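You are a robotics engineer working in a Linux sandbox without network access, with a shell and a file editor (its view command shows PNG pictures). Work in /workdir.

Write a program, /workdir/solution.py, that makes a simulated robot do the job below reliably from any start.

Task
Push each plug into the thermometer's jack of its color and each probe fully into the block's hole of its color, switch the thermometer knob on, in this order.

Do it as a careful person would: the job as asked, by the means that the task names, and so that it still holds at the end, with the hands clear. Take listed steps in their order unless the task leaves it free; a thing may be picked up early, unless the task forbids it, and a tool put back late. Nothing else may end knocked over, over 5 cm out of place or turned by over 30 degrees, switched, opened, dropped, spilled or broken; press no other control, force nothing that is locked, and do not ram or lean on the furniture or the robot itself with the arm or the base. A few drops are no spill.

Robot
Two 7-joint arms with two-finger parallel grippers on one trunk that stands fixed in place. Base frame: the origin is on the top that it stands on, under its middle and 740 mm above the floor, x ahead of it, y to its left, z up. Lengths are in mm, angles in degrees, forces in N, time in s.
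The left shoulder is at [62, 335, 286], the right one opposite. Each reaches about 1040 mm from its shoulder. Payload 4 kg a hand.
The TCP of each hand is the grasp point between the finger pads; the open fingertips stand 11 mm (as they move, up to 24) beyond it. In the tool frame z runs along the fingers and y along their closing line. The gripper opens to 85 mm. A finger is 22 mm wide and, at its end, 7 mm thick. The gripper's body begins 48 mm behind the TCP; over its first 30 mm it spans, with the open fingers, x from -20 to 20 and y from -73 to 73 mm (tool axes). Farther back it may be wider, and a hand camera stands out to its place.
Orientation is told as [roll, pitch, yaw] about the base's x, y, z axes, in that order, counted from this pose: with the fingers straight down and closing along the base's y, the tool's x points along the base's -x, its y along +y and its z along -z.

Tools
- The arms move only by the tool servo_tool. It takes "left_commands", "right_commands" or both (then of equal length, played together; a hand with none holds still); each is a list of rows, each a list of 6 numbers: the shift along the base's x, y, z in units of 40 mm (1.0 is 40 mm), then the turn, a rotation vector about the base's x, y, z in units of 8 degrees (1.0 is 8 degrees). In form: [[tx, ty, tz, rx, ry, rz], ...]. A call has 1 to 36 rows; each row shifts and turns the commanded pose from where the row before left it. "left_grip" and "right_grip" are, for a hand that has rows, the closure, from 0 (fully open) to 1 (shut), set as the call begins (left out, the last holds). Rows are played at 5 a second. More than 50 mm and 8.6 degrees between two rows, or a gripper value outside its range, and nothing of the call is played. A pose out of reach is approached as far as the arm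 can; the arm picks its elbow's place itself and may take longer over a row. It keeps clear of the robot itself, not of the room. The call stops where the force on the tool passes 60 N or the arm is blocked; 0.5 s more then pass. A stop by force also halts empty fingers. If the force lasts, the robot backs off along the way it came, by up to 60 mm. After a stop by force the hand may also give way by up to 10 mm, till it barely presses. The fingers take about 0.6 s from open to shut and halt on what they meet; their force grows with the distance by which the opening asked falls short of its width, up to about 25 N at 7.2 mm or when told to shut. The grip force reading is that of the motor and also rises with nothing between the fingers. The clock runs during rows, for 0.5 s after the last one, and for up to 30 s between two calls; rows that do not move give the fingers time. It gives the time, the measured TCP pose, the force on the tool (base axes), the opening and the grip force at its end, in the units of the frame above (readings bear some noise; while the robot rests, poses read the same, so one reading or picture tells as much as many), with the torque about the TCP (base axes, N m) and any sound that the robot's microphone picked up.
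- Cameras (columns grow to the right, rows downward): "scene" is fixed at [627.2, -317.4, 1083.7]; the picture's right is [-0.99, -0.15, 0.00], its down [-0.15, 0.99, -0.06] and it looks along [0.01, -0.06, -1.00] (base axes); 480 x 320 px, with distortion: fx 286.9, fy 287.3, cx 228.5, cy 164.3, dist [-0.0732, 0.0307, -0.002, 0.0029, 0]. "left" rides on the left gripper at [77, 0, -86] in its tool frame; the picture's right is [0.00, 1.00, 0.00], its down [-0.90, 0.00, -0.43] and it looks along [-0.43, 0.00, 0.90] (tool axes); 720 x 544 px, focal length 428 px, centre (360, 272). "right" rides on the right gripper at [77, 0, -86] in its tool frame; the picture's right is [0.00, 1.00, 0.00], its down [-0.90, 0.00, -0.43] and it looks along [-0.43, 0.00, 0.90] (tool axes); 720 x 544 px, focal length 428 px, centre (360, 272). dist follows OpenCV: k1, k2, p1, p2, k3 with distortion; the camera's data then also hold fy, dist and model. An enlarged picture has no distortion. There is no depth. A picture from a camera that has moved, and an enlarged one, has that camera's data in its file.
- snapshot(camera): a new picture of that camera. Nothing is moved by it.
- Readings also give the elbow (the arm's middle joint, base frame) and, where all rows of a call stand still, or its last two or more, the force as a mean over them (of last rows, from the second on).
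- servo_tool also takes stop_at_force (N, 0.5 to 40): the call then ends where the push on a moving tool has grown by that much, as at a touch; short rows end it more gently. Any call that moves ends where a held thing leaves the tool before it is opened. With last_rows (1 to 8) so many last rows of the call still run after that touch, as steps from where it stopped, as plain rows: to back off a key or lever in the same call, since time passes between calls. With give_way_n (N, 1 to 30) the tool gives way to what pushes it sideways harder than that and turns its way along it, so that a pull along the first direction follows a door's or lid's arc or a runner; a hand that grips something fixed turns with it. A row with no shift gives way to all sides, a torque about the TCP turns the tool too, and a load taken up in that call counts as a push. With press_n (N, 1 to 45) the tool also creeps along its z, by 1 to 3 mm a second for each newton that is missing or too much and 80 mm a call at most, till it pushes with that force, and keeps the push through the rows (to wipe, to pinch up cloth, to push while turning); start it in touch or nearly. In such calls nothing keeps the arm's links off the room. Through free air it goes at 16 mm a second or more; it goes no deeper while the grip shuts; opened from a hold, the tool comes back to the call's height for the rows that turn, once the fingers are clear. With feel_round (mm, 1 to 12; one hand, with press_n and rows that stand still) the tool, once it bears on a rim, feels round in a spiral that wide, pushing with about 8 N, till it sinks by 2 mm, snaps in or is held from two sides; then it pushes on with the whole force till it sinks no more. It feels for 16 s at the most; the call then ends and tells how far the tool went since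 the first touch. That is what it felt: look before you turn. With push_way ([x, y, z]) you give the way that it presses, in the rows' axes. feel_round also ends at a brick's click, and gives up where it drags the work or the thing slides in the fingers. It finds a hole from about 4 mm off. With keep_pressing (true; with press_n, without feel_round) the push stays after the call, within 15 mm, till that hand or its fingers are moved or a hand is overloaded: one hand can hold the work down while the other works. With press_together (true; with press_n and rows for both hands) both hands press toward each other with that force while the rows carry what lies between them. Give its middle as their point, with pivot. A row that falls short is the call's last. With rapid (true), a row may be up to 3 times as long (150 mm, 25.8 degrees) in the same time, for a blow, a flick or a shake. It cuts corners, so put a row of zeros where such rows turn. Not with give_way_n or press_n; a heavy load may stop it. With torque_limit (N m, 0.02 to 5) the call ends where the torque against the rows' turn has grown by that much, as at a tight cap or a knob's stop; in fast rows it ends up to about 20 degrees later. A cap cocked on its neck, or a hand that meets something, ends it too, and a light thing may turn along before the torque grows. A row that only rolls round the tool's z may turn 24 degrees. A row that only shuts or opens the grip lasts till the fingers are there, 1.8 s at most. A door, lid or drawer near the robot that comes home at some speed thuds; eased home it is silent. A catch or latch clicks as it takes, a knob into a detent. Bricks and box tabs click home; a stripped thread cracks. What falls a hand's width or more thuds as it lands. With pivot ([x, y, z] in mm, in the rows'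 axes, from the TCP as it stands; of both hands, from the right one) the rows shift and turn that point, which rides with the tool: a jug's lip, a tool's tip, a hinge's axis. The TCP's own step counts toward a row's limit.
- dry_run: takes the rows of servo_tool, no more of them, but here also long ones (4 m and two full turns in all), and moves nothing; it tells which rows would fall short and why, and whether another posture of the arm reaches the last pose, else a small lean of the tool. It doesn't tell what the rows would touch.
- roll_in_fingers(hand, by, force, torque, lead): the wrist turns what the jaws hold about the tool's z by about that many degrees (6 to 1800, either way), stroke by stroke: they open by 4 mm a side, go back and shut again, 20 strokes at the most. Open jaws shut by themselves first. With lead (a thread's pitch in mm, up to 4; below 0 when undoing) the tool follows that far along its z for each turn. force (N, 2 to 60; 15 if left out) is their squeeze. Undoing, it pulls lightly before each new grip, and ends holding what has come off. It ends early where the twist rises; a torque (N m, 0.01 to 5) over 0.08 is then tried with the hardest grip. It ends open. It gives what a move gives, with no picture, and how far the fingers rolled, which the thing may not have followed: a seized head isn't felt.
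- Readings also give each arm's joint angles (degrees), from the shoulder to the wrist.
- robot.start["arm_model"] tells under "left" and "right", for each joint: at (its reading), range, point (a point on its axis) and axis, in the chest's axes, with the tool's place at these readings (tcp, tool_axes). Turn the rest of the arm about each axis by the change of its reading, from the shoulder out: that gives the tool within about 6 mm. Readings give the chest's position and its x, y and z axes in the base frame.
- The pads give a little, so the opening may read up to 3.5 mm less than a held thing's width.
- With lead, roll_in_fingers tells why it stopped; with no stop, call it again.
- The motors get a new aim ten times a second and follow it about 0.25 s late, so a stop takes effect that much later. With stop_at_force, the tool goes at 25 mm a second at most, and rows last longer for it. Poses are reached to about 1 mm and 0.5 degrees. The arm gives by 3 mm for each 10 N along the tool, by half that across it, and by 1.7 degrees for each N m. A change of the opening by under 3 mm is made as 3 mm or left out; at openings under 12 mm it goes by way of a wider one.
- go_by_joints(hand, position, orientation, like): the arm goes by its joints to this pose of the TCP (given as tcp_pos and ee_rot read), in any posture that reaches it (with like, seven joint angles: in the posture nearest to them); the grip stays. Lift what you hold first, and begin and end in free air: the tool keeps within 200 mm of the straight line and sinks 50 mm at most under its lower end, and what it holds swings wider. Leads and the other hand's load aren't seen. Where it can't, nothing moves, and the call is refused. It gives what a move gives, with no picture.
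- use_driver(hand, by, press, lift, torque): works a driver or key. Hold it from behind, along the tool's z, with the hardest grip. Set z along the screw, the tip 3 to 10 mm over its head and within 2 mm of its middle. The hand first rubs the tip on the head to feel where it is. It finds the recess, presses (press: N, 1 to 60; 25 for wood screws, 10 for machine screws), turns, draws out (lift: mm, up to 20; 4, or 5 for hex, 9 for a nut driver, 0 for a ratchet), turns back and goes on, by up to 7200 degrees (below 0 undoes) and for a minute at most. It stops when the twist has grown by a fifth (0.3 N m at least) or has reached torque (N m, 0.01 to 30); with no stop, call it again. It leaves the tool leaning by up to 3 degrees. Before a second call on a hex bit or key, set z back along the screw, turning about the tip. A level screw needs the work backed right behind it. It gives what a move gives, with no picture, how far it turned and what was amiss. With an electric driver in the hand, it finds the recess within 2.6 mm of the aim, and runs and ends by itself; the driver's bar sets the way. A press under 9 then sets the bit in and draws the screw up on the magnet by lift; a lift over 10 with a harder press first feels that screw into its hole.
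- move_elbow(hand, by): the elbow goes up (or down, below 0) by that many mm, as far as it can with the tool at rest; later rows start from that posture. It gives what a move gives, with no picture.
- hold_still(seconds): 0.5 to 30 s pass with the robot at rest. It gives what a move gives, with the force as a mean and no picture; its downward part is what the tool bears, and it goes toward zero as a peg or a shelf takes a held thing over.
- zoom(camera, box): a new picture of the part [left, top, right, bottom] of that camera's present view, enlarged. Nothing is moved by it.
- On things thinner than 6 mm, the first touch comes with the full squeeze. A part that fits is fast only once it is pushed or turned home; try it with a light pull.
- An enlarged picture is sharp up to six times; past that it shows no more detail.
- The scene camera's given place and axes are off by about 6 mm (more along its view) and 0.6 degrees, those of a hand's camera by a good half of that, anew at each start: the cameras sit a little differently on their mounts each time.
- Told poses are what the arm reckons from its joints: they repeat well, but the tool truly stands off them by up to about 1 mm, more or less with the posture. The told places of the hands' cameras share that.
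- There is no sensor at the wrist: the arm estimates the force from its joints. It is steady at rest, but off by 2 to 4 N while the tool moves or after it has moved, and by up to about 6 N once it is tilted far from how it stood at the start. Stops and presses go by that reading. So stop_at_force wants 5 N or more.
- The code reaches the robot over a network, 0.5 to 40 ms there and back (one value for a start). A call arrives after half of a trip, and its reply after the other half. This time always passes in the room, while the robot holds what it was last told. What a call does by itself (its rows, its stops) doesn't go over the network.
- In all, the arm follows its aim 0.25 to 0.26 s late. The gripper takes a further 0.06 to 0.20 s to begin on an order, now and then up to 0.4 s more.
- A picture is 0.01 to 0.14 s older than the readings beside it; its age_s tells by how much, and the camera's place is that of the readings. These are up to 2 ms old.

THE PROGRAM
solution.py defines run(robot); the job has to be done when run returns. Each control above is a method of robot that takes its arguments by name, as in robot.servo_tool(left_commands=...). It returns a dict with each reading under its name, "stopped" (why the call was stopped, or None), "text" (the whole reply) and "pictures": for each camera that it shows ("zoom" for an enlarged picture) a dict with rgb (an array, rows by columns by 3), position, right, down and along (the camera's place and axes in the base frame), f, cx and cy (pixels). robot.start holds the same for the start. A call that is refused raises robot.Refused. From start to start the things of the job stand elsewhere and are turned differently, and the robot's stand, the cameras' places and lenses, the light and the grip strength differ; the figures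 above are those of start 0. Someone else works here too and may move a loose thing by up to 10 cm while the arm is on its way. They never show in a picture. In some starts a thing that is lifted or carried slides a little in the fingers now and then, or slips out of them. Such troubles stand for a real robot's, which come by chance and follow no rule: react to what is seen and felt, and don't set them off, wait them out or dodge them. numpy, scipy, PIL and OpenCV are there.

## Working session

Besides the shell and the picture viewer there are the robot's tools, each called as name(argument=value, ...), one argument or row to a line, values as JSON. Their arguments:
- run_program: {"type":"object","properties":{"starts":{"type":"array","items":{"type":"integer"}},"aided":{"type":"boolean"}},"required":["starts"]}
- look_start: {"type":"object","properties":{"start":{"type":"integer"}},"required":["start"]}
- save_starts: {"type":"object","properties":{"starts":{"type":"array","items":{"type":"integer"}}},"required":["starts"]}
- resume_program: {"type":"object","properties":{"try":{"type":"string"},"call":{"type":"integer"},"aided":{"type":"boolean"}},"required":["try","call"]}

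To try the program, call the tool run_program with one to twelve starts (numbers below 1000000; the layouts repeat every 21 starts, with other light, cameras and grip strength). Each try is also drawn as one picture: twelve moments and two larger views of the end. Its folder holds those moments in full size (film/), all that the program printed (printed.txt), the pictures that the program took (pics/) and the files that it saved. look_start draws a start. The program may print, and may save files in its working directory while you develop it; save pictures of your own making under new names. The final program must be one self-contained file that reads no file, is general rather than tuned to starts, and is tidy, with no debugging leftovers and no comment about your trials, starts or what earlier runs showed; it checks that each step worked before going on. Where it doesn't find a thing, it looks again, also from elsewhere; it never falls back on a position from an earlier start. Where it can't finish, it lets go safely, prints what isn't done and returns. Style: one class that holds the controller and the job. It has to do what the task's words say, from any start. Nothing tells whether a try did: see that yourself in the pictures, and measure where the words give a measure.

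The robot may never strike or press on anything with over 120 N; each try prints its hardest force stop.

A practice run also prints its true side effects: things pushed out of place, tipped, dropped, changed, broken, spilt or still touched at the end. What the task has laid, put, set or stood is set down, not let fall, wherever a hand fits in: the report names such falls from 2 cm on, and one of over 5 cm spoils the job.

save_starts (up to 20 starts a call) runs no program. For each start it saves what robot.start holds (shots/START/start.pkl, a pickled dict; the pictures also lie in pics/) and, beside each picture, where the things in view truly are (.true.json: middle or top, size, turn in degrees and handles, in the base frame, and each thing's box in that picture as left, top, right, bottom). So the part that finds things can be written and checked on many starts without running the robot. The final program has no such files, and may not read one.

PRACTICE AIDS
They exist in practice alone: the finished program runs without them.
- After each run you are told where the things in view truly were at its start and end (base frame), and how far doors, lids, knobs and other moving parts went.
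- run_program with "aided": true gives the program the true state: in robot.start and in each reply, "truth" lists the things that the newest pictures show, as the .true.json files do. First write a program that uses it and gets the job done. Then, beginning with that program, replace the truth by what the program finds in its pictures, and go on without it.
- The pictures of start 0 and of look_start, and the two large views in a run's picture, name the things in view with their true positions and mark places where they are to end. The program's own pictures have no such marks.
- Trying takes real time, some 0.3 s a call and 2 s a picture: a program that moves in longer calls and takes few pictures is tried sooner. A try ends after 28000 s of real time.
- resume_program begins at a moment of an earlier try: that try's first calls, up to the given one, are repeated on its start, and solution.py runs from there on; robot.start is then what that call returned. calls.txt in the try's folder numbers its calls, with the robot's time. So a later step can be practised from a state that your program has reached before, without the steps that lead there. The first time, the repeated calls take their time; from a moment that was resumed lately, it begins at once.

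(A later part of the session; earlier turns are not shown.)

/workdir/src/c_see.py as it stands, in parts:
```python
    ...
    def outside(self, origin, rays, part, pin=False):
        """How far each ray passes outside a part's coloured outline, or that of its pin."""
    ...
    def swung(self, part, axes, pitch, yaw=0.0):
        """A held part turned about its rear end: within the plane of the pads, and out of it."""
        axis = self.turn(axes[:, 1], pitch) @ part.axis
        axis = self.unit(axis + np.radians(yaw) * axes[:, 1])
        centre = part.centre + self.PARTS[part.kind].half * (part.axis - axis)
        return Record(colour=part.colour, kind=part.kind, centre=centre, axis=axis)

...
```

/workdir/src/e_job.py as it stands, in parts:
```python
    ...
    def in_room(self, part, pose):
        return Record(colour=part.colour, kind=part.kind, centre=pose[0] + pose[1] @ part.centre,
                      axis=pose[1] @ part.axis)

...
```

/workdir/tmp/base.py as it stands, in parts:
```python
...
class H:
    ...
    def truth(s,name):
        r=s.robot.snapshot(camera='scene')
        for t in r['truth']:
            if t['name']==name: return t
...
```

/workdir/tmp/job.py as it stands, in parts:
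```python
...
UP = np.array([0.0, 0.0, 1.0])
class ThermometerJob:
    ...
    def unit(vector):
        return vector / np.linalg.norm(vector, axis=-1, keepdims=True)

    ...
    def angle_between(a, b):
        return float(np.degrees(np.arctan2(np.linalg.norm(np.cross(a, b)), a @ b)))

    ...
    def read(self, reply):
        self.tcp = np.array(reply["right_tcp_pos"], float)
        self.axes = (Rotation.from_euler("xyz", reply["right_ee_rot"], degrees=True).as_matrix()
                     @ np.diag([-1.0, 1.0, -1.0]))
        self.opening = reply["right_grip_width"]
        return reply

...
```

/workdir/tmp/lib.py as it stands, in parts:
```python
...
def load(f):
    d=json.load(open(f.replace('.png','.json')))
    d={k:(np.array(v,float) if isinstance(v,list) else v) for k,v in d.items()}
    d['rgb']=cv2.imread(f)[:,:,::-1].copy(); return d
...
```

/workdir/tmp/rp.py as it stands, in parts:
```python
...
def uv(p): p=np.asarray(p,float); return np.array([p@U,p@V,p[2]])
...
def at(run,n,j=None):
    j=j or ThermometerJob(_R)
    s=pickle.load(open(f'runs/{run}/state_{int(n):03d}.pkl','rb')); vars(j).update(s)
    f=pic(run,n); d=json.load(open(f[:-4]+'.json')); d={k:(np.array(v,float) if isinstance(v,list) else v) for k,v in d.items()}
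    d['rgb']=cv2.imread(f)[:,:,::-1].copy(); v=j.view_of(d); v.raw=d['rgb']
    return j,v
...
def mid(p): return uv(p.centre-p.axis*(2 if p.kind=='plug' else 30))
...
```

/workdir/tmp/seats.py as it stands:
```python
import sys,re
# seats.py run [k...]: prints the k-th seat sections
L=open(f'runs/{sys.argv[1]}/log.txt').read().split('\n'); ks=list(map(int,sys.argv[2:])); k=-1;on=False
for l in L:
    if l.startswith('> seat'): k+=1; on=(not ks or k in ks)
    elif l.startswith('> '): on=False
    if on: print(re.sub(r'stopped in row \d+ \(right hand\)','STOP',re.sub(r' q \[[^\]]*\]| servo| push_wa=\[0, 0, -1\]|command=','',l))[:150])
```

View /workdir/tmp/a.png

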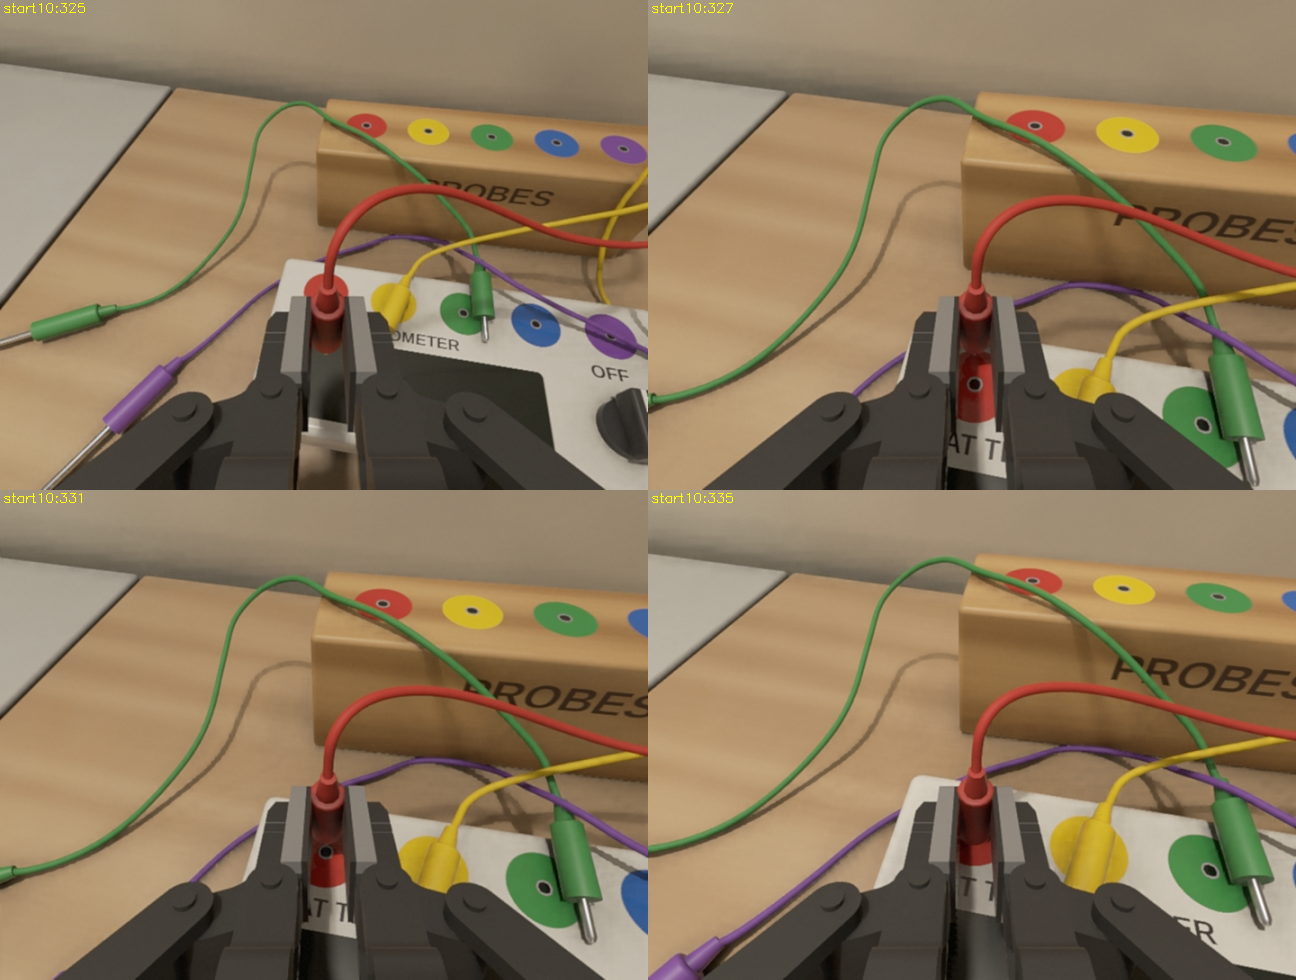

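```bash
cd /workdir && cat > tmp/hist.py <<'E'
# hist.py run thr name...: truth history of things (printed when changed by > thr)
from rp import *
run,thr=sys.argv[1],float(sys.argv[2])
st=sorted(glob.glob(f'runs/{run}/state_*.pkl'),key=lambda s:int(s.split('_')[-1][:-4]))
S=[(int(s.split('_')[-1][:-4]),pickle.load(open(s,'rb'))['truth']) for s in st]
for name in sys.argv[3:]:
    last=None;o=[]
    for n,T in S:
        t=[v for k,v in T.items() if name in k]
        if not t: continue
        t=t[0];p=uv(t['centre'])
        if last is None or np.linalg.norm(p-last)>thr: o.append('%d:(%.0f,%.0f,%.0f|%.0f,%s)'%(n,*p,t['yaw']+135,t.get('tilt')));last=p
    print(name,' '.join(o))
E
for r in 009_start0 009_start4 009_start10; do echo $r; python3 tmp/hist.py $r 1.5 "meat th" "block"; done; python3 tmp/hist.py 009_start4 2 "green plug" "yellow plug" "red probe";  python3 tmp/hist.py 009_start0 8 "purple plug" "purple probe"; grep -n "^> \(inst\|lay\|seat\)" -A1 runs/009_start4/log.txt | grep -v "^--" | awk '{printf "%s %s ", $2,$3}' | cut -c1-1500
```

```text
009_start0
meat th 
block 
009_start4
meat th 
block 
009_start10
meat th 
block 
green plug 3:(465,151,6|103,90) 28:(706,133,118|86,1) 30:(705,193,59|85,17) 35:(705,190,62|84,17) 39:(709,191,54|84,40) 42:(727,205,40|78,90) 61:(706,134,119|168,1) 63:(705,199,75|168,1) 70:(704,194,63|168,1) 74:(705,193,46|168,1) 104:(712,206,46|175,0) 246:(711,204,46|175,0) 470:(691,199,46|168,0)
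yellow plug 3:(898,165,6|99,90) 156:(750,81,6|31,90) 166:(677,141,118|103,1) 168:(670,206,71|103,1) 175:(671,200,63|103,2) 178:(670,201,48|103,1) 243:(670,199,49|101,2) 470:(649,198,49|93,1)
red probe 3:(940,104,7|93,90) 205:(945,91,7|145,90) 220:(944,88,7|-35,90) 230:(934,87,7|-41,90) 232:(933,86,7|-41,90) 378:(931,85,7|-43,90) 432:(613,251,199|288,1) 434:(609,308,155|288,1) 441:(602,311,145|289,1) 445:(602,313,70|289,0)
purple plug 3:(549,146,6|86,90) 91:(789,154,118|88,1) 93:(789,223,60|89,8) 103:(798,169,51|105,52) 106:(581,66,334|78,8) 108:(829,-21,-22|71,80) 110:(521,4,-734|244,90)
purple probe 3:(504,115,7|86,90) 91:(492,107,7|71,90) 106:(484,76,7|203,85) 108:(650,69,7|19,90) 110:(880,-175,-733|294,90)
install ((green,plug)) inspect ((green,plug)) seat () #27 t=58 install ((green,plug)) inspect ((green,plug)) seat () #60 t=119 install ((purple,plug)) inspect ((purple,plug)) seat () #94 t=169 install ((purple,plug)) inspect ((purple,plug)) install ((yellow,plug)) inspect ((yellow,plug)) lay_down (<grip #150 t=271 seat () #165 t=297 install ((red,plug)) inspect ((red,plug)) lay_down (<grip #199 t=345 lay_down (<grip #214 t=370 seat () #229 t=396 install ((red,plug)) inspect ((red,plug)) install ((blue,plug)) inspect ((blue,plug)) lay_down (<grip #319 t=547 install ((blue,plug)) inspect ((blue,plug)) install ((blue,probe)) inspect ((blue,probe)) seat () #363 t=632 install ((blue,probe)) inspect ((blue,probe)) seat () #397 t=696 install ((red,probe)) inspect ((red,probe)) seat () #431 t=746 install ((yellow,probe)) inspect ((yellow,probe)) lay_down (<grip #464 t=794 install ((yellow,probe)) inspect ((yellow,probe)) lay_down (<grip #496 t=845 seat () #512 t=874 install ((purple,probe)) inspect ((purple,probe)) seat () #544 t=919 install ((green,probe)) inspect ((green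,probe)) seat () #576 t=971 install ((green,probe)) inspect ((green,probe)) 
```

```bash
cd /workdir && cat > tmp/rk.py <<'E'
# rk.py run...: history of my rack estimates
from rp import *
for run in sys.argv[1:]:
    st=sorted(glob.glob(f'runs/{run}/state_*.pkl'),key=lambda s:int(s.split('_')[-1][:-4]))
    S=[(int(s.split('_')[-1][:-4]),pickle.load(open(s,'rb'))['racks']) for s in st]
    for kind in ('plug','probe'):
        last=None;o=[];prev=0
        for n,R in S:
            if kind in R and n>12:
                p=np.append(uv(R[kind].centre)[:2],R[kind].yaw+45)
                if last is None or np.linalg.norm(p-last)>2: o.append('%d:(%.0f,%.0f|%.1f)'%(prev,*p));last=p
            prev=n
        print(run,kind,' '.join(o))
E
python3 tmp/rk.py 009_start0 009_start4 009_start10; python3 tmp/pv.py 009_start0 0.6 3 100 103 106 009_start4:97 104 470
```

```text
009_start0 plug 11:(705,211|1.0) 103:(709,208|2.6) 250:(715,207|3.0) 284:(715,205|3.2) 286:(715,207|3.0) 368:(717,202|0.6) 371:(736,199|0.7) 377:(748,331|-1.5) 381:(736,197|0.9) 389:(735,199|0.7) 397:(737,197|0.8) 401:(748,332|-1.5) 405:(736,196|0.9) 407:(736,198|0.7) 591:(741,337|-1.6) 595:(736,197|0.9) 615:(741,336|-1.5) 619:(736,196|0.9) 622:(736,199|0.7) 624:(736,197|0.8)
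009_start0 probe 11:(727,303|-6.7) 191:(728,306|-6.1) 194:(728,303|-6.8)
009_start4 plug 11:(706,195|-0.0) 107:(712,206|6.8) 483:(692,199|-0.0)
009_start4 probe 11:(685,313|0.8)
009_start10 plug 11:(695,196|2.4) 338:(697,193|2.5) 397:(712,190|4.3)
009_start10 probe 11:(699,305|4.3) 45:(700,303|3.5) 48:(699,305|4.3)
```

```bash
cd /workdir && ls runs/009_start0/state_* | sed 's/.*state_//;s/.pkl//' | sort -n | sed -n 18,30p | xargs; python3 tmp/seats.py 009_start4 2 | cut -c1-130; python3 -c "
import pickle;s=pickle.load(open('runs/009_start4/state_470.pkl','rb'));print(list(s['truth']))"
```

```text
051 053 055 057 059 061 063 065 067 069 071 074 076
> seat ()
    #94 t=169 17 [789.5 113.5 134.6] F [ 0.1  1.9 -0.3] w 11.9 
    #95 snapshot right
< measure_held <purple plug c=[789.2 130.2 136.6] hd=91 sl=86>
  truth [789.8 135.1 118. ] hd 86.0 tilt 1 err [-0.6 -5.  16.6]
    #96 t=172 9 [789.  183.7  74.7] F [-0.   2.4  3. ] w 11.9 
    #97 snapshot right
< measure_held <purple plug c=[788.5 201.6  69. ] hd=-99 sl=89>
  truth [788.4 205.8  60. ] hd 85.0 tilt 3 err [ 0.1 -4.2  7. ]
< find_hole [788.5 194.5  34. ]
    #98 t=173 1 [789.7 176.2  77.6] F [ 1.   1.3 -1.8] w 11.9 
    #99 t=174 5 stop_at=6 [790.1 176.1  75.1] F [ 1.3  1.2 -0.4] w 11.9 STOP: the force on the tool changed by as much as was aske
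    #100 snapshot right
    #101 t=176 6 stop_at=6 [790.1 175.8  75.1] F [1.2 0.9 0.2] w 11.9 STOP: the force on the tool changed by as much as was asked;
    #102 t=193 3 press_n=20 feel_ro=4 [792.9 178.2  68.7] F [0.8 0.  6.9] w 11.6 
    #103 t=195 10 press_n=20 [794.5 176.5  65. ] F [-2.  -2.8 17.1] w 11.6 
    #104 snapshot right
    #105 t=197 3 grip=0.71 [794.4 176.2  64.6] F [ 1.2  1.2 -1. ] w 24.8 
    #106 t=198 3 [792.7 139.4  72.4] F [ 1.3  1.6 -1.3] w 24.8 
    #107 snapshot right
< standing_out None
!! seat it did not go in
    #108 t=200 3 grip=0.0 [792.7 138.9  72.3] F [ 1.4  1.5 -1.4] w 85.3 
['red lead', 'red plug', 'red probe', 'yellow lead', 'yellow plug', 'yellow probe', 'green lead', 'green plug', 'green probe', 'blue lead', 'blue plug', 'blue probe', 'purple lead', 'purple plug', 'purple probe', 'thermometer knob']
```

```bash
cd /workdir && cat > tmp/lg.py <<'E'
# lg.py run a b [w]: log between calls a and b
import sys,re
L=open(f'runs/{sys.argv[1]}/log.txt').read().split('\n'); a,b=int(sys.argv[2]),int(sys.argv[3]); n=0; w=int(sys.argv[4]) if len(sys.argv)>4 else 130
for l in L:
    m=re.match(r' +#(\d+)',l)
    if m: n=int(m[1])
    if a<=n<=b:
        l=re.sub(r'stopped in row \d+ \(right hand\)','STOP',re.sub(r' q \[[^\]]*\]| servo| push_wa=\[0, 0, -1\]|command=| t=\d+| right','',l))
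        print(re.sub(r' +',' ',l.replace('the force on the tool changed by as much as was asked; the','touch'))[:w])
E
python3 tmp/lg.py 009_start4 446 471; ls runs/009_start0/state_* | sed 's/.*state_//;s/.pkl//' | sort -n | awk '$1>90 && $1<112' | xargs;  python3 tmp/pv.py 009_start0 0.6 3 103 106 108 009_start4:450 453 470
```

```text
 #446 3 grip=0.68 [606.8 292.9 114.3] F [ 1.7 0.5 -0.9] w 27.3 
 #447 3 [613.8 254.6 131.6] F [ 1.8 -0.1 -1.4] w 27.3 
 #448 snapshot
< standing_out 1.75
 #449 3 grip=0.0 [613.9 254.8 131.3] F [ 1.7 -0.2 -1.5] w 85.3 
> sweep (((yellow,probe),(green,probe),(purple,probe)))
 #450 10 [622.4 92.8 346.1] F [0.9 0.6 0.1] w 85.3 
 #451 snapshot
 #452 10 [876.2 65.5 301.7] F [ 1.8 0.9 -0.1] w 85.3 
 #453 snapshot
loose (<green probe c=[427.6 132.7 7. ] hd=24 sl=0 m=0.06>,<blue plug c=[557.5 96.6 6. ] hd=57 sl=0 m=0.08>,<purple probe c=[513.7
> install ((yellow,probe))
> inspect ((yellow,probe))
 #454 10 [844.9 76.2 144.8] F [ 0.8 -0. -0.9] w 85.3 
 #455 snapshot
< inspect (<yellow probe c=[846.1 146.4 7. ] hd=102 sl=0 m=0.10>,<view 455>)
 truth [852.1 116.7 7. ] hd 282.0 tilt 90 err [ 0.5 0.4 -0. ]
< choose_grip None
< choose_grip <grip 0 40 -9 cost 28>
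> pick (<yellow probe c=[846.1 146.4 7. ] hd=102 sl=0 m=0.10>,<view 455>,<grip 0 40 -9 cost 28>)
 #456 3 grip=0.46 [845. 76.2 145.1] F [ 0.9 0. -0.9] w 46.4 
 #457 16 [847.7 137.3 79.8] F [ 0.8 -0.5 0.3] w 46.4 
 #458 snapshot
 #459 3 grip=0.46 [847.6 137.4 79.9] F [ 0.7 -0.5 0.3] w 46.4 
 #460 3 [848. 137.5 40.5] F [ 0.9 0.6 -0.1] w 46.4 
 #461 7 stop_at=6 [848.6 137.4 21.9] F [1.1 0.4 1.8] w 46.4 
 #462 4 grip=1.0 [850.2 136.6 24.8] F [ 3.5 -0.8 3.9] w 13.2 
 #463 4 [848. 138.1 66.7] F [ 0.7 0.4 -1.7] w 13.2 
> lay_down (<grip 0 40 -9 cost -1>)
 #464 25 [741.9 82.4 49. ] F [ 2.4 -0.3 0.5] w 13.2 
 #465 1 [741.8 82.2 32.6] F [ 2.2 -0.5 -0.4] w 13.2 
 #466 4 stop_at=6 [742.2 82.3 25. ] F [1.6 0.1 0.8] w 13.2 STOP: touch 
 #467 3 grip=0.67 [742.2 82.3 24.9] F [1.7 0.2 0.3] w 28.1 
 #468 4 [742. 82.2 85. ] F [ 2.1 -0.9 -1.2] w 28.1 
> inspect ((yellow,probe))
 #469 21 [752.2 11.7 144. ] F [ 1.8 -0.3 1. ] w 28.1 
 #470 snapshot
< inspect (<yellow probe c=[749.9 83.2 7. ] hd=21 sl=-0 m=0.08>,<view 470>)
 truth [721.2 72.1 7. ] hd 22.0 tilt 90 err [ 0.7 0.2 -0. ]
< choose_grip <grip 23 0 7 cost 8>
> pick (<yellow probe c=[749.9 83.2 7. ] hd=21 sl=-0 m=0.08>,<view 470>,<grip 23 0 7 cost 8>)
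 #471 3 grip=0.47 [752.4 11.7 144.4] F [ 1.7 -0.2 1. ] w 44.8 
091 093 096 100 103 106 108 110Traceback (most recent call last):
  File "/workdir/tmp/pv.py", line 13, in <module>
    im=cv2.imread(pic(run,n))
                  ~~~^^^^^^^
  File "/workdir/tmp/pv.py", line 6, in pic
    k=[int(s.split('_')[-1][:-4]) for s in st].index(int(n)); return ps[k-len(st)]
ValueError: 450 is not in list
```

```bash
cd /workdir && python3 tmp/pv.py 009_start0 0.6 3 103 106 108 009_start4:455 458 470
```

```text
(no output)
```

View /workdir/tmp/a.png

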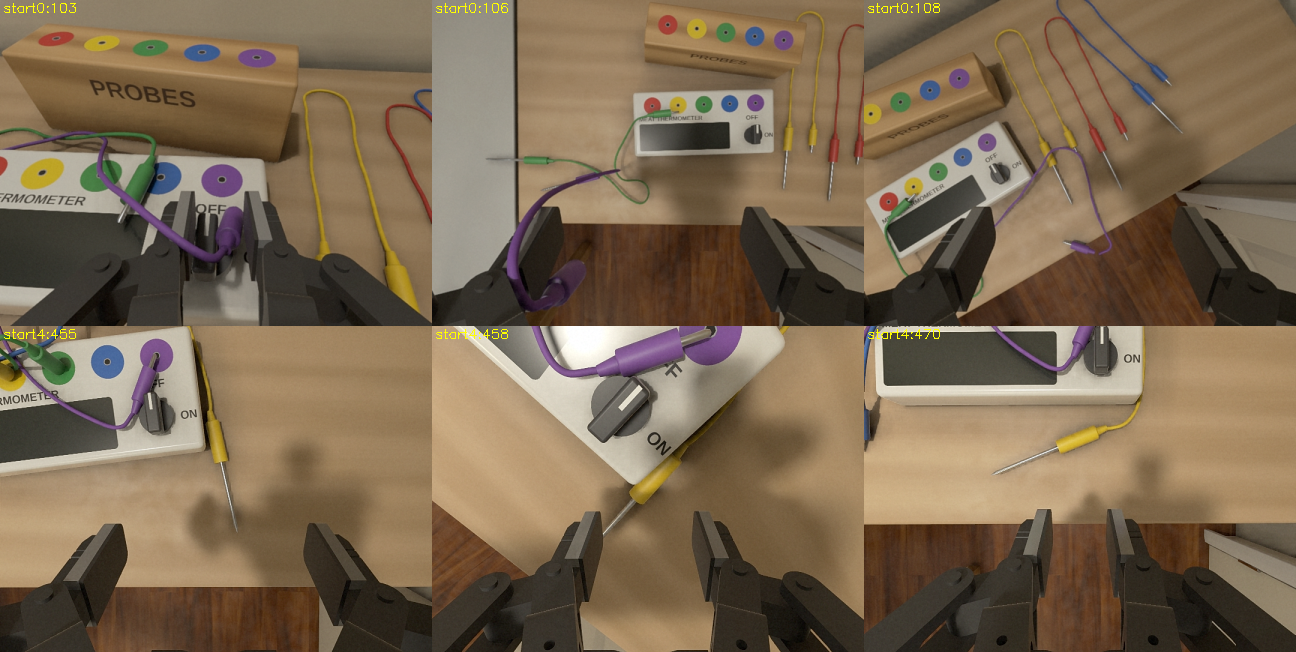

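```bash
cd /workdir && python3 tmp/lg.py 009_start4 169 179 110;  python3 tmp/lg.py 009_start4 435 445 110; python3 tmp/pv.py 009_start4 1.4 4 175 178 445 448 crop=250,170,480,440
```

```text
 #169 1 [673.1 180.7 87.9] F [ 0.6 2.1 -0.1] w 11.9 
 #170 5 stop_at=6 [673.7 180.6 78.8] F [ 0.8 1.8 -0.6] w 11.9 
 #171 2 [673.8 180.2 78.8] F [ 1.9 1.2 -0.4] w 11.9 
 #172 2 [673.9 180.3 78.8] F [ 1.8 1.1 -0.4] w 11.9 
 #173 2 [673.3 181.3 78.6] F [ 2.1 0.2 -0.5] w 11.9 
 #174 2 [673.8 180.2 79.6] F [1.4 1. 0.4] w 11.9 
 #175 snapshot
 #176 6 stop_at=6 [673.4 180.2 69.1] F [1.1 0.4 2.7] w 11.9 
 #177 10 press_n=20 [673.4 180. 63.6] F [-1.4 -1.9 16.4] w 11.9 heard: snap
 #178 snapshot
 #179 3 grip=0.71 [673. 179.2 64.1] F [ 1.4 1.7 -0.9] w 24.3 
 #435 1 [607.6 291.1 198.6] F [ 1.9 0.4 -2.8] w 13.2 
 #436 5 stop_at=6 [607.6 291.7 189.3] F [0.3 1.3 0. ] w 13.2 
 #437 2 [606.6 291.6 188.9] F [ 1.6 0.6 -1.1] w 13.2 
 #438 2 [607.5 292. 190.1] F [ 1.6 0.6 -1.7] w 13.2 
 #439 2 [607.4 292.9 188.8] F [ 2.1 1.3 -1.3] w 13.2 
 #440 2 [607.4 292.5 189.3] F [ 2.1 0.7 -1. ] w 13.2 
 #441 snapshot
 #442 6 stop_at=6 [606.9 292. 177. ] F [ 1.7 0.7 -1.7] w 13.2 
 #443 16 stop_at=12 [607.1 292.8 144.4] F [ 1.3 1.4 -5.8] w 13.2 STOP: touch
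 #444 10 press_n=20 [606.8 293. 114.3] F [-0.5 -0.3 5.5] w 13.2 heard: snap
 #445 snapshot
```

View /workdir/tmp/a.png

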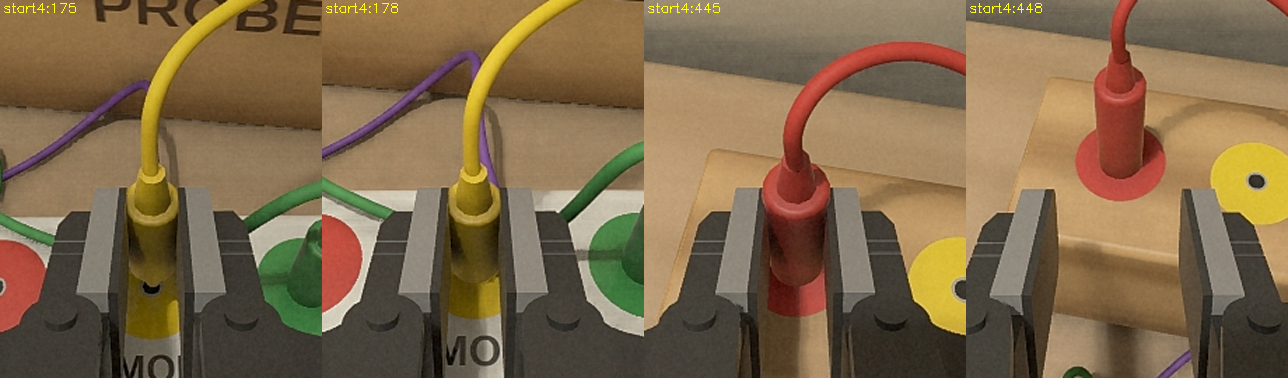

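```bash
cd /workdir && cat > tmp/t4.py <<'E'
from rp import *
P={'009_start0':[28,91,175,231,353,434,644],'009_start4':[28,95,166,230,364,513,545],'009_start10':[29,134,219,325,378,411,614]}
rows=[]
for run,ns in P.items():
    a=[];b=[]
    for n in ns:
        j,v=at(run,n); k,w=at(run,n+2); c=j.held.colour
        box=np.s_[280:420,325:395]
        m=np.minimum(v.masks[c],w.masks[c])
        im=(255*(v.raw[:,:,::-1]/255.)**0.8).astype(np.uint8)[box]
        mm=np.dstack([m*255*(0.5+0.5*v.open),m*255,m*255]).astype(np.uint8)[box]
        a.append(cv2.resize(np.hstack([im,mm]),None,fx=1.4,fy=1.4,interpolation=cv2.INTER_CUBIC))
    rows.append(np.hstack(a))
cv2.imwrite('tmp/a.png',np.vstack(rows))
E
python3 tmp/t4.py
```

```text
(no output)
```

View /workdir/tmp/a.png

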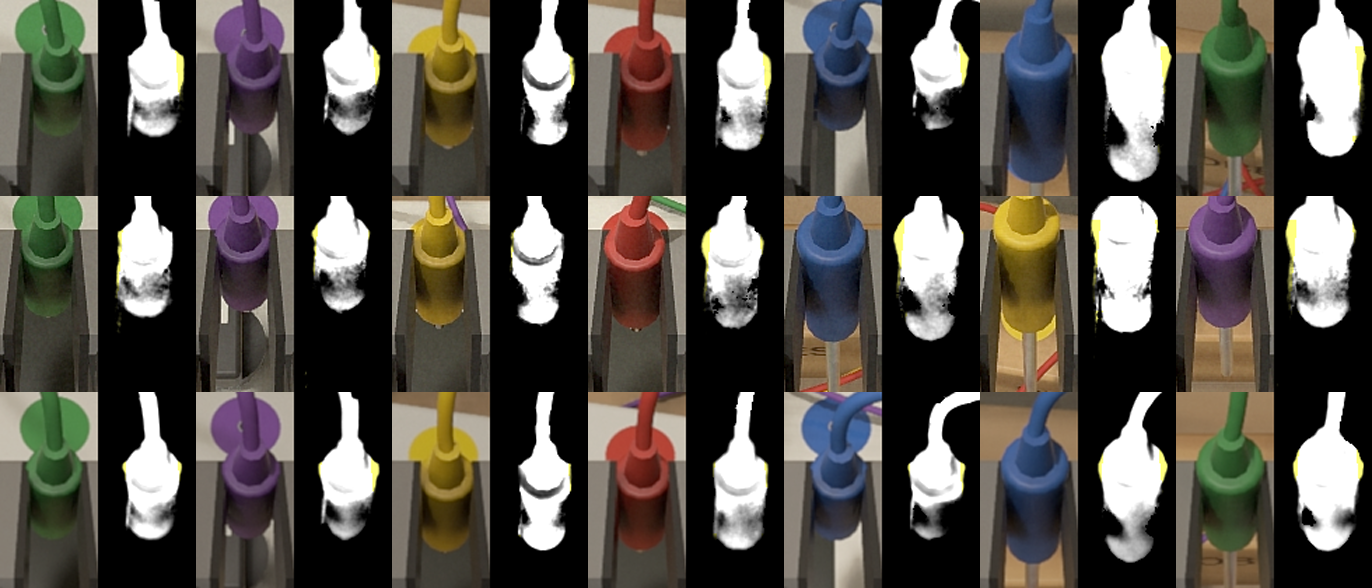

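```bash
cd /workdir && cat > tmp/t5.py <<'E'
from rp import *
def fit_held(self, first, second):
    """The held part fitted to the colour that two views share; what lies behind it differs."""
    part, axes = self.in_room(self.held, second.tool), second.tool[1]
    ways = np.stack([part.axis, axes[:, 1], np.cross(part.axis, axes[:, 1])])
    window = np.s_[200:440:2, 310:410]
    rays = second.rays[window].reshape(-1, 3) @ second.axes.T
    values = np.minimum(first.masks[part.colour], second.masks[part.colour])[window].ravel()
    free = second.open[window].ravel() > 0
    area = 2 * (np.linalg.norm(part.centre - second.origin) / second.f) ** 2
    def shape(x):
        return self.swung(Record(**{**vars(part), "centre": part.centre + x[:3] @ ways}), axes, x[3])
    def errors(x, soft, keep):
        trial = shape(x)
        miss = 0.5 - 0.5 * np.tanh(self.outside(second.origin, rays[keep], trial) / soft) - values[keep]
        return np.append(miss * np.where(miss > 0, weight[keep], 1) * np.sqrt(area), x / SP)
    fits=[]
    for start in product((0,-8,8),(0,),(0,),(0,-14,14)):
        x=np.array(start,float)
        for soft,margin in ((1.5,9),(0.5,3)):
            trial=shape(x)
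            rear=trial.centre+self.PARTS[part.kind].half*trial.axis
            down=np.cross(axes[:,1],self.unit(rear-second.origin)); down*=np.sign(down@second.axes[:,1])
            below=rays@down*np.linalg.norm(rear-second.origin)
            weight=np.where(below>2,0.4,1.0)
            keep=free&(self.outside(second.origin,rays,trial)<margin)&(below>-10)
            fit=least_squares(errors,x,args=(soft,keep),method='lm',max_nfev=15*5,xtol=1e-3,ftol=1e-3);x=fit.x
        trial=shape(x)
        keep=free&((below>-10)|(self.outside(second.origin,rays,trial)<1))
        fits.append((np.sum(errors(x,0.5,keep)**2),len(fits),x))
    best=min(fits); p=shape(best[2]); p.misfit=best[0]; p.x=best[2]
    return p
SP=np.array([2.0,2.0,1.0,4.0])
P={'009_start0':[28,91,175,231,353,434,475,644],'009_start4':[28,61,95,166,230,364,398,432,513,545,577],'009_start10':[29,134,219,325,378,411,577,614]}
import time
if __name__=='__main__':
  ims=[]
  for run,ns in P.items():
    for n in ns:
        k,w=at(run,n+2); j,v=at(run,n); t=time.time()
        p=fit_held(j,w,v); p0=j.in_room(j.held,v.tool); T=j.truth[p.colour+' '+p.kind]
        print(run[9:],n,p.colour,p.kind,'x',p.x,'m %.0f'%p.misfit,'prior err',mid(p0)-uv(T['centre']),'err',mid(p)-uv(T['centre']),'tilt %.1f'%j.angle_between(p.axis,UP),T['tilt'],'%.1fs'%(time.time()-t))
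E
python3 tmp/t5.py
```

```text
0 28 green plug x [-0.5  1.1  0.1 -2.1] m 16 prior err [0.7 0.2 2.5] err [ 1.8 -0.3  2. ] tilt 2.0 0 0.2s
0 91 purple plug x [ 0.2  1.   0.5 -1.5] m 14 prior err [ 1.1 -0.1  1.9] err [ 2.1 -0.   2.1] tilt 1.3 1 0.2s
0 175 yellow plug x [-1.3  1.3 -0.  -0. ] m 17 prior err [1.  0.9 3.2] err [2.3 1.1 1.9] tilt 0.2 1 0.2s
0 231 red plug x [-1.   1.6 -0.2 -2.1] m 11 prior err [1.  0.8 2.7] err [2.8 0.4 1.6] tilt 1.9 3 0.2s
0 353 blue plug x [ 0.5  1.3  0.5 -0.4] m 20 prior err [ 0.9 -0.5  1. ] err [ 2.2 -0.   1.5] tilt 0.4 1 0.2s
0 434 blue probe x [-0.5  1.   0.  -1.5] m 16 prior err [ 0.7  5.1 -1.3] err [ 1.7  3.9 -1.8] tilt 1.8 5 0.2s
0 475 red probe x [-1.4  1.1  0.3  2.6] m 13 prior err [1.  0.6 0.5] err [ 1.5  3.3 -0.9] tilt 2.7 1 0.2s
0 644 green probe x [ 0.6  0.9  0.8 -3. ] m 15 prior err [0.6 3.7 3. ] err [1.6 2.  3.6] tilt 3.1 7 0.2s
4 28 green plug x [-0.8 -0.8 -0.2 -2.1] m 12 prior err [ 0.2 -0.2  1.9] err [-0.6 -0.9  1. ] tilt 2.0 1 0.2s
4 61 green plug x [-0.6 -0.9 -0.1  0.3] m 12 prior err [0.3 0.8 1.6] err [-0.5  0.8  1. ] tilt 0.2 1 0.2s
4 95 purple plug x [ 0.5 -0.6  0.5 -0.9] m 13 prior err [-0.4 -0.8  1.6] err [-1.  -0.5  2.1] tilt 1.0 1 0.2s
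4 166 yellow plug x [-1.4 -0.9 -0.2 -0.3] m 13 prior err [0.9 0.3 2.4] err [ 0.1 -0.   0.9] tilt 0.4 1 0.2s
4 230 red plug x [-2.6 -0.3 -0.8 -0.8] m 17 prior err [ 0.3  3.7 -0.5] err [ 0.1  2.6 -3.1] tilt 0.5 1 0.3s
4 364 blue probe x [-2.2 -1.  -0.6 -2.4] m 19 prior err [0.1 4.3 0.4] err [-0.9  1.6 -1.7] tilt 2.6 4 0.2s
4 398 blue probe x [-0.8 -1.4  0.6  0.6] m 22 prior err [ 1.1 -0.1 -0.5] err [-0.2  1.  -1.3] tilt 0.8 1 0.2s
4 432 red probe x [-1.  -0.6  0.1  0.6] m 16 prior err [0.9 0.3 1.1] err [0.2 0.9 0. ] tilt 0.6 1 0.2s
4 513 yellow probe x [ 0.3 -0.8  0.5  1.4] m 13 prior err [ 0.8 -1.8  0.5] err [-0.2 -0.2  0.9] tilt 1.7 1 0.2s
4 545 purple probe x [-0.7 -0.9  0.1  0.3] m 15 prior err [0.6 0.3 1.1] err [-0.3  0.7  0.4] tilt 0.2 1 0.3s
4 577 green probe x [-1.1 -0.7  0.   0.6] m 42 prior err [0.4 0.2 1.7] err [-0.4  0.6  0.6] tilt 0.2 1 0.3s
10 29 green plug x [-1.1  0.1 -0.2 -2. ] m 13 prior err [-0.   0.8  1.6] err [0.  0.  0.5] tilt 2.1 1 0.2s
10 134 purple plug x [-0.6  0.7 -0.1 -1.5] m 18 prior err [-0.5  0.6  0.1] err [ 0.2  0.2 -0.5] tilt 1.6 1 0.2s
10 219 yellow plug x [-2.4  0.1 -0.7 -0.4] m 18 prior err [-0.1  0.1  2.6] err [ 0.2 -0.6  0.2] tilt 0.3 0 0.2s
10 325 red plug x [-1.7  0.2 -0.4 -1.2] m 11 prior err [-0.4  0.7  2. ] err [-0.   0.   0.3] tilt 1.3 1 0.2s
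10 378 blue plug x [-1.6  0.3 -0.5 -0.3] m 22 prior err [-0.1  1.   1.4] err [ 0.2  0.5 -0.2] tilt 0.5 1 0.2s
10 411 blue probe x [-1.7  0.5 -0.2  0.6] m 22 prior err [-0.5  0.4  0.3] err [-0.   0.7 -1.5] tilt 0.7 0 0.2s
10 577 purple probe x [-1.5  0.7 -0.4 -0.6] m 25 prior err [-0.2  0.2  1.6] err [ 0.5 -0.5  0.1] tilt 0.6 1 0.2s
10 614 green probe x [-1.4  0.  -0.1  1.1] m 18 prior err [0.2 0.  1.3] err [ 0.1  0.8 -0.1] tilt 0.9 1 0.2s
```

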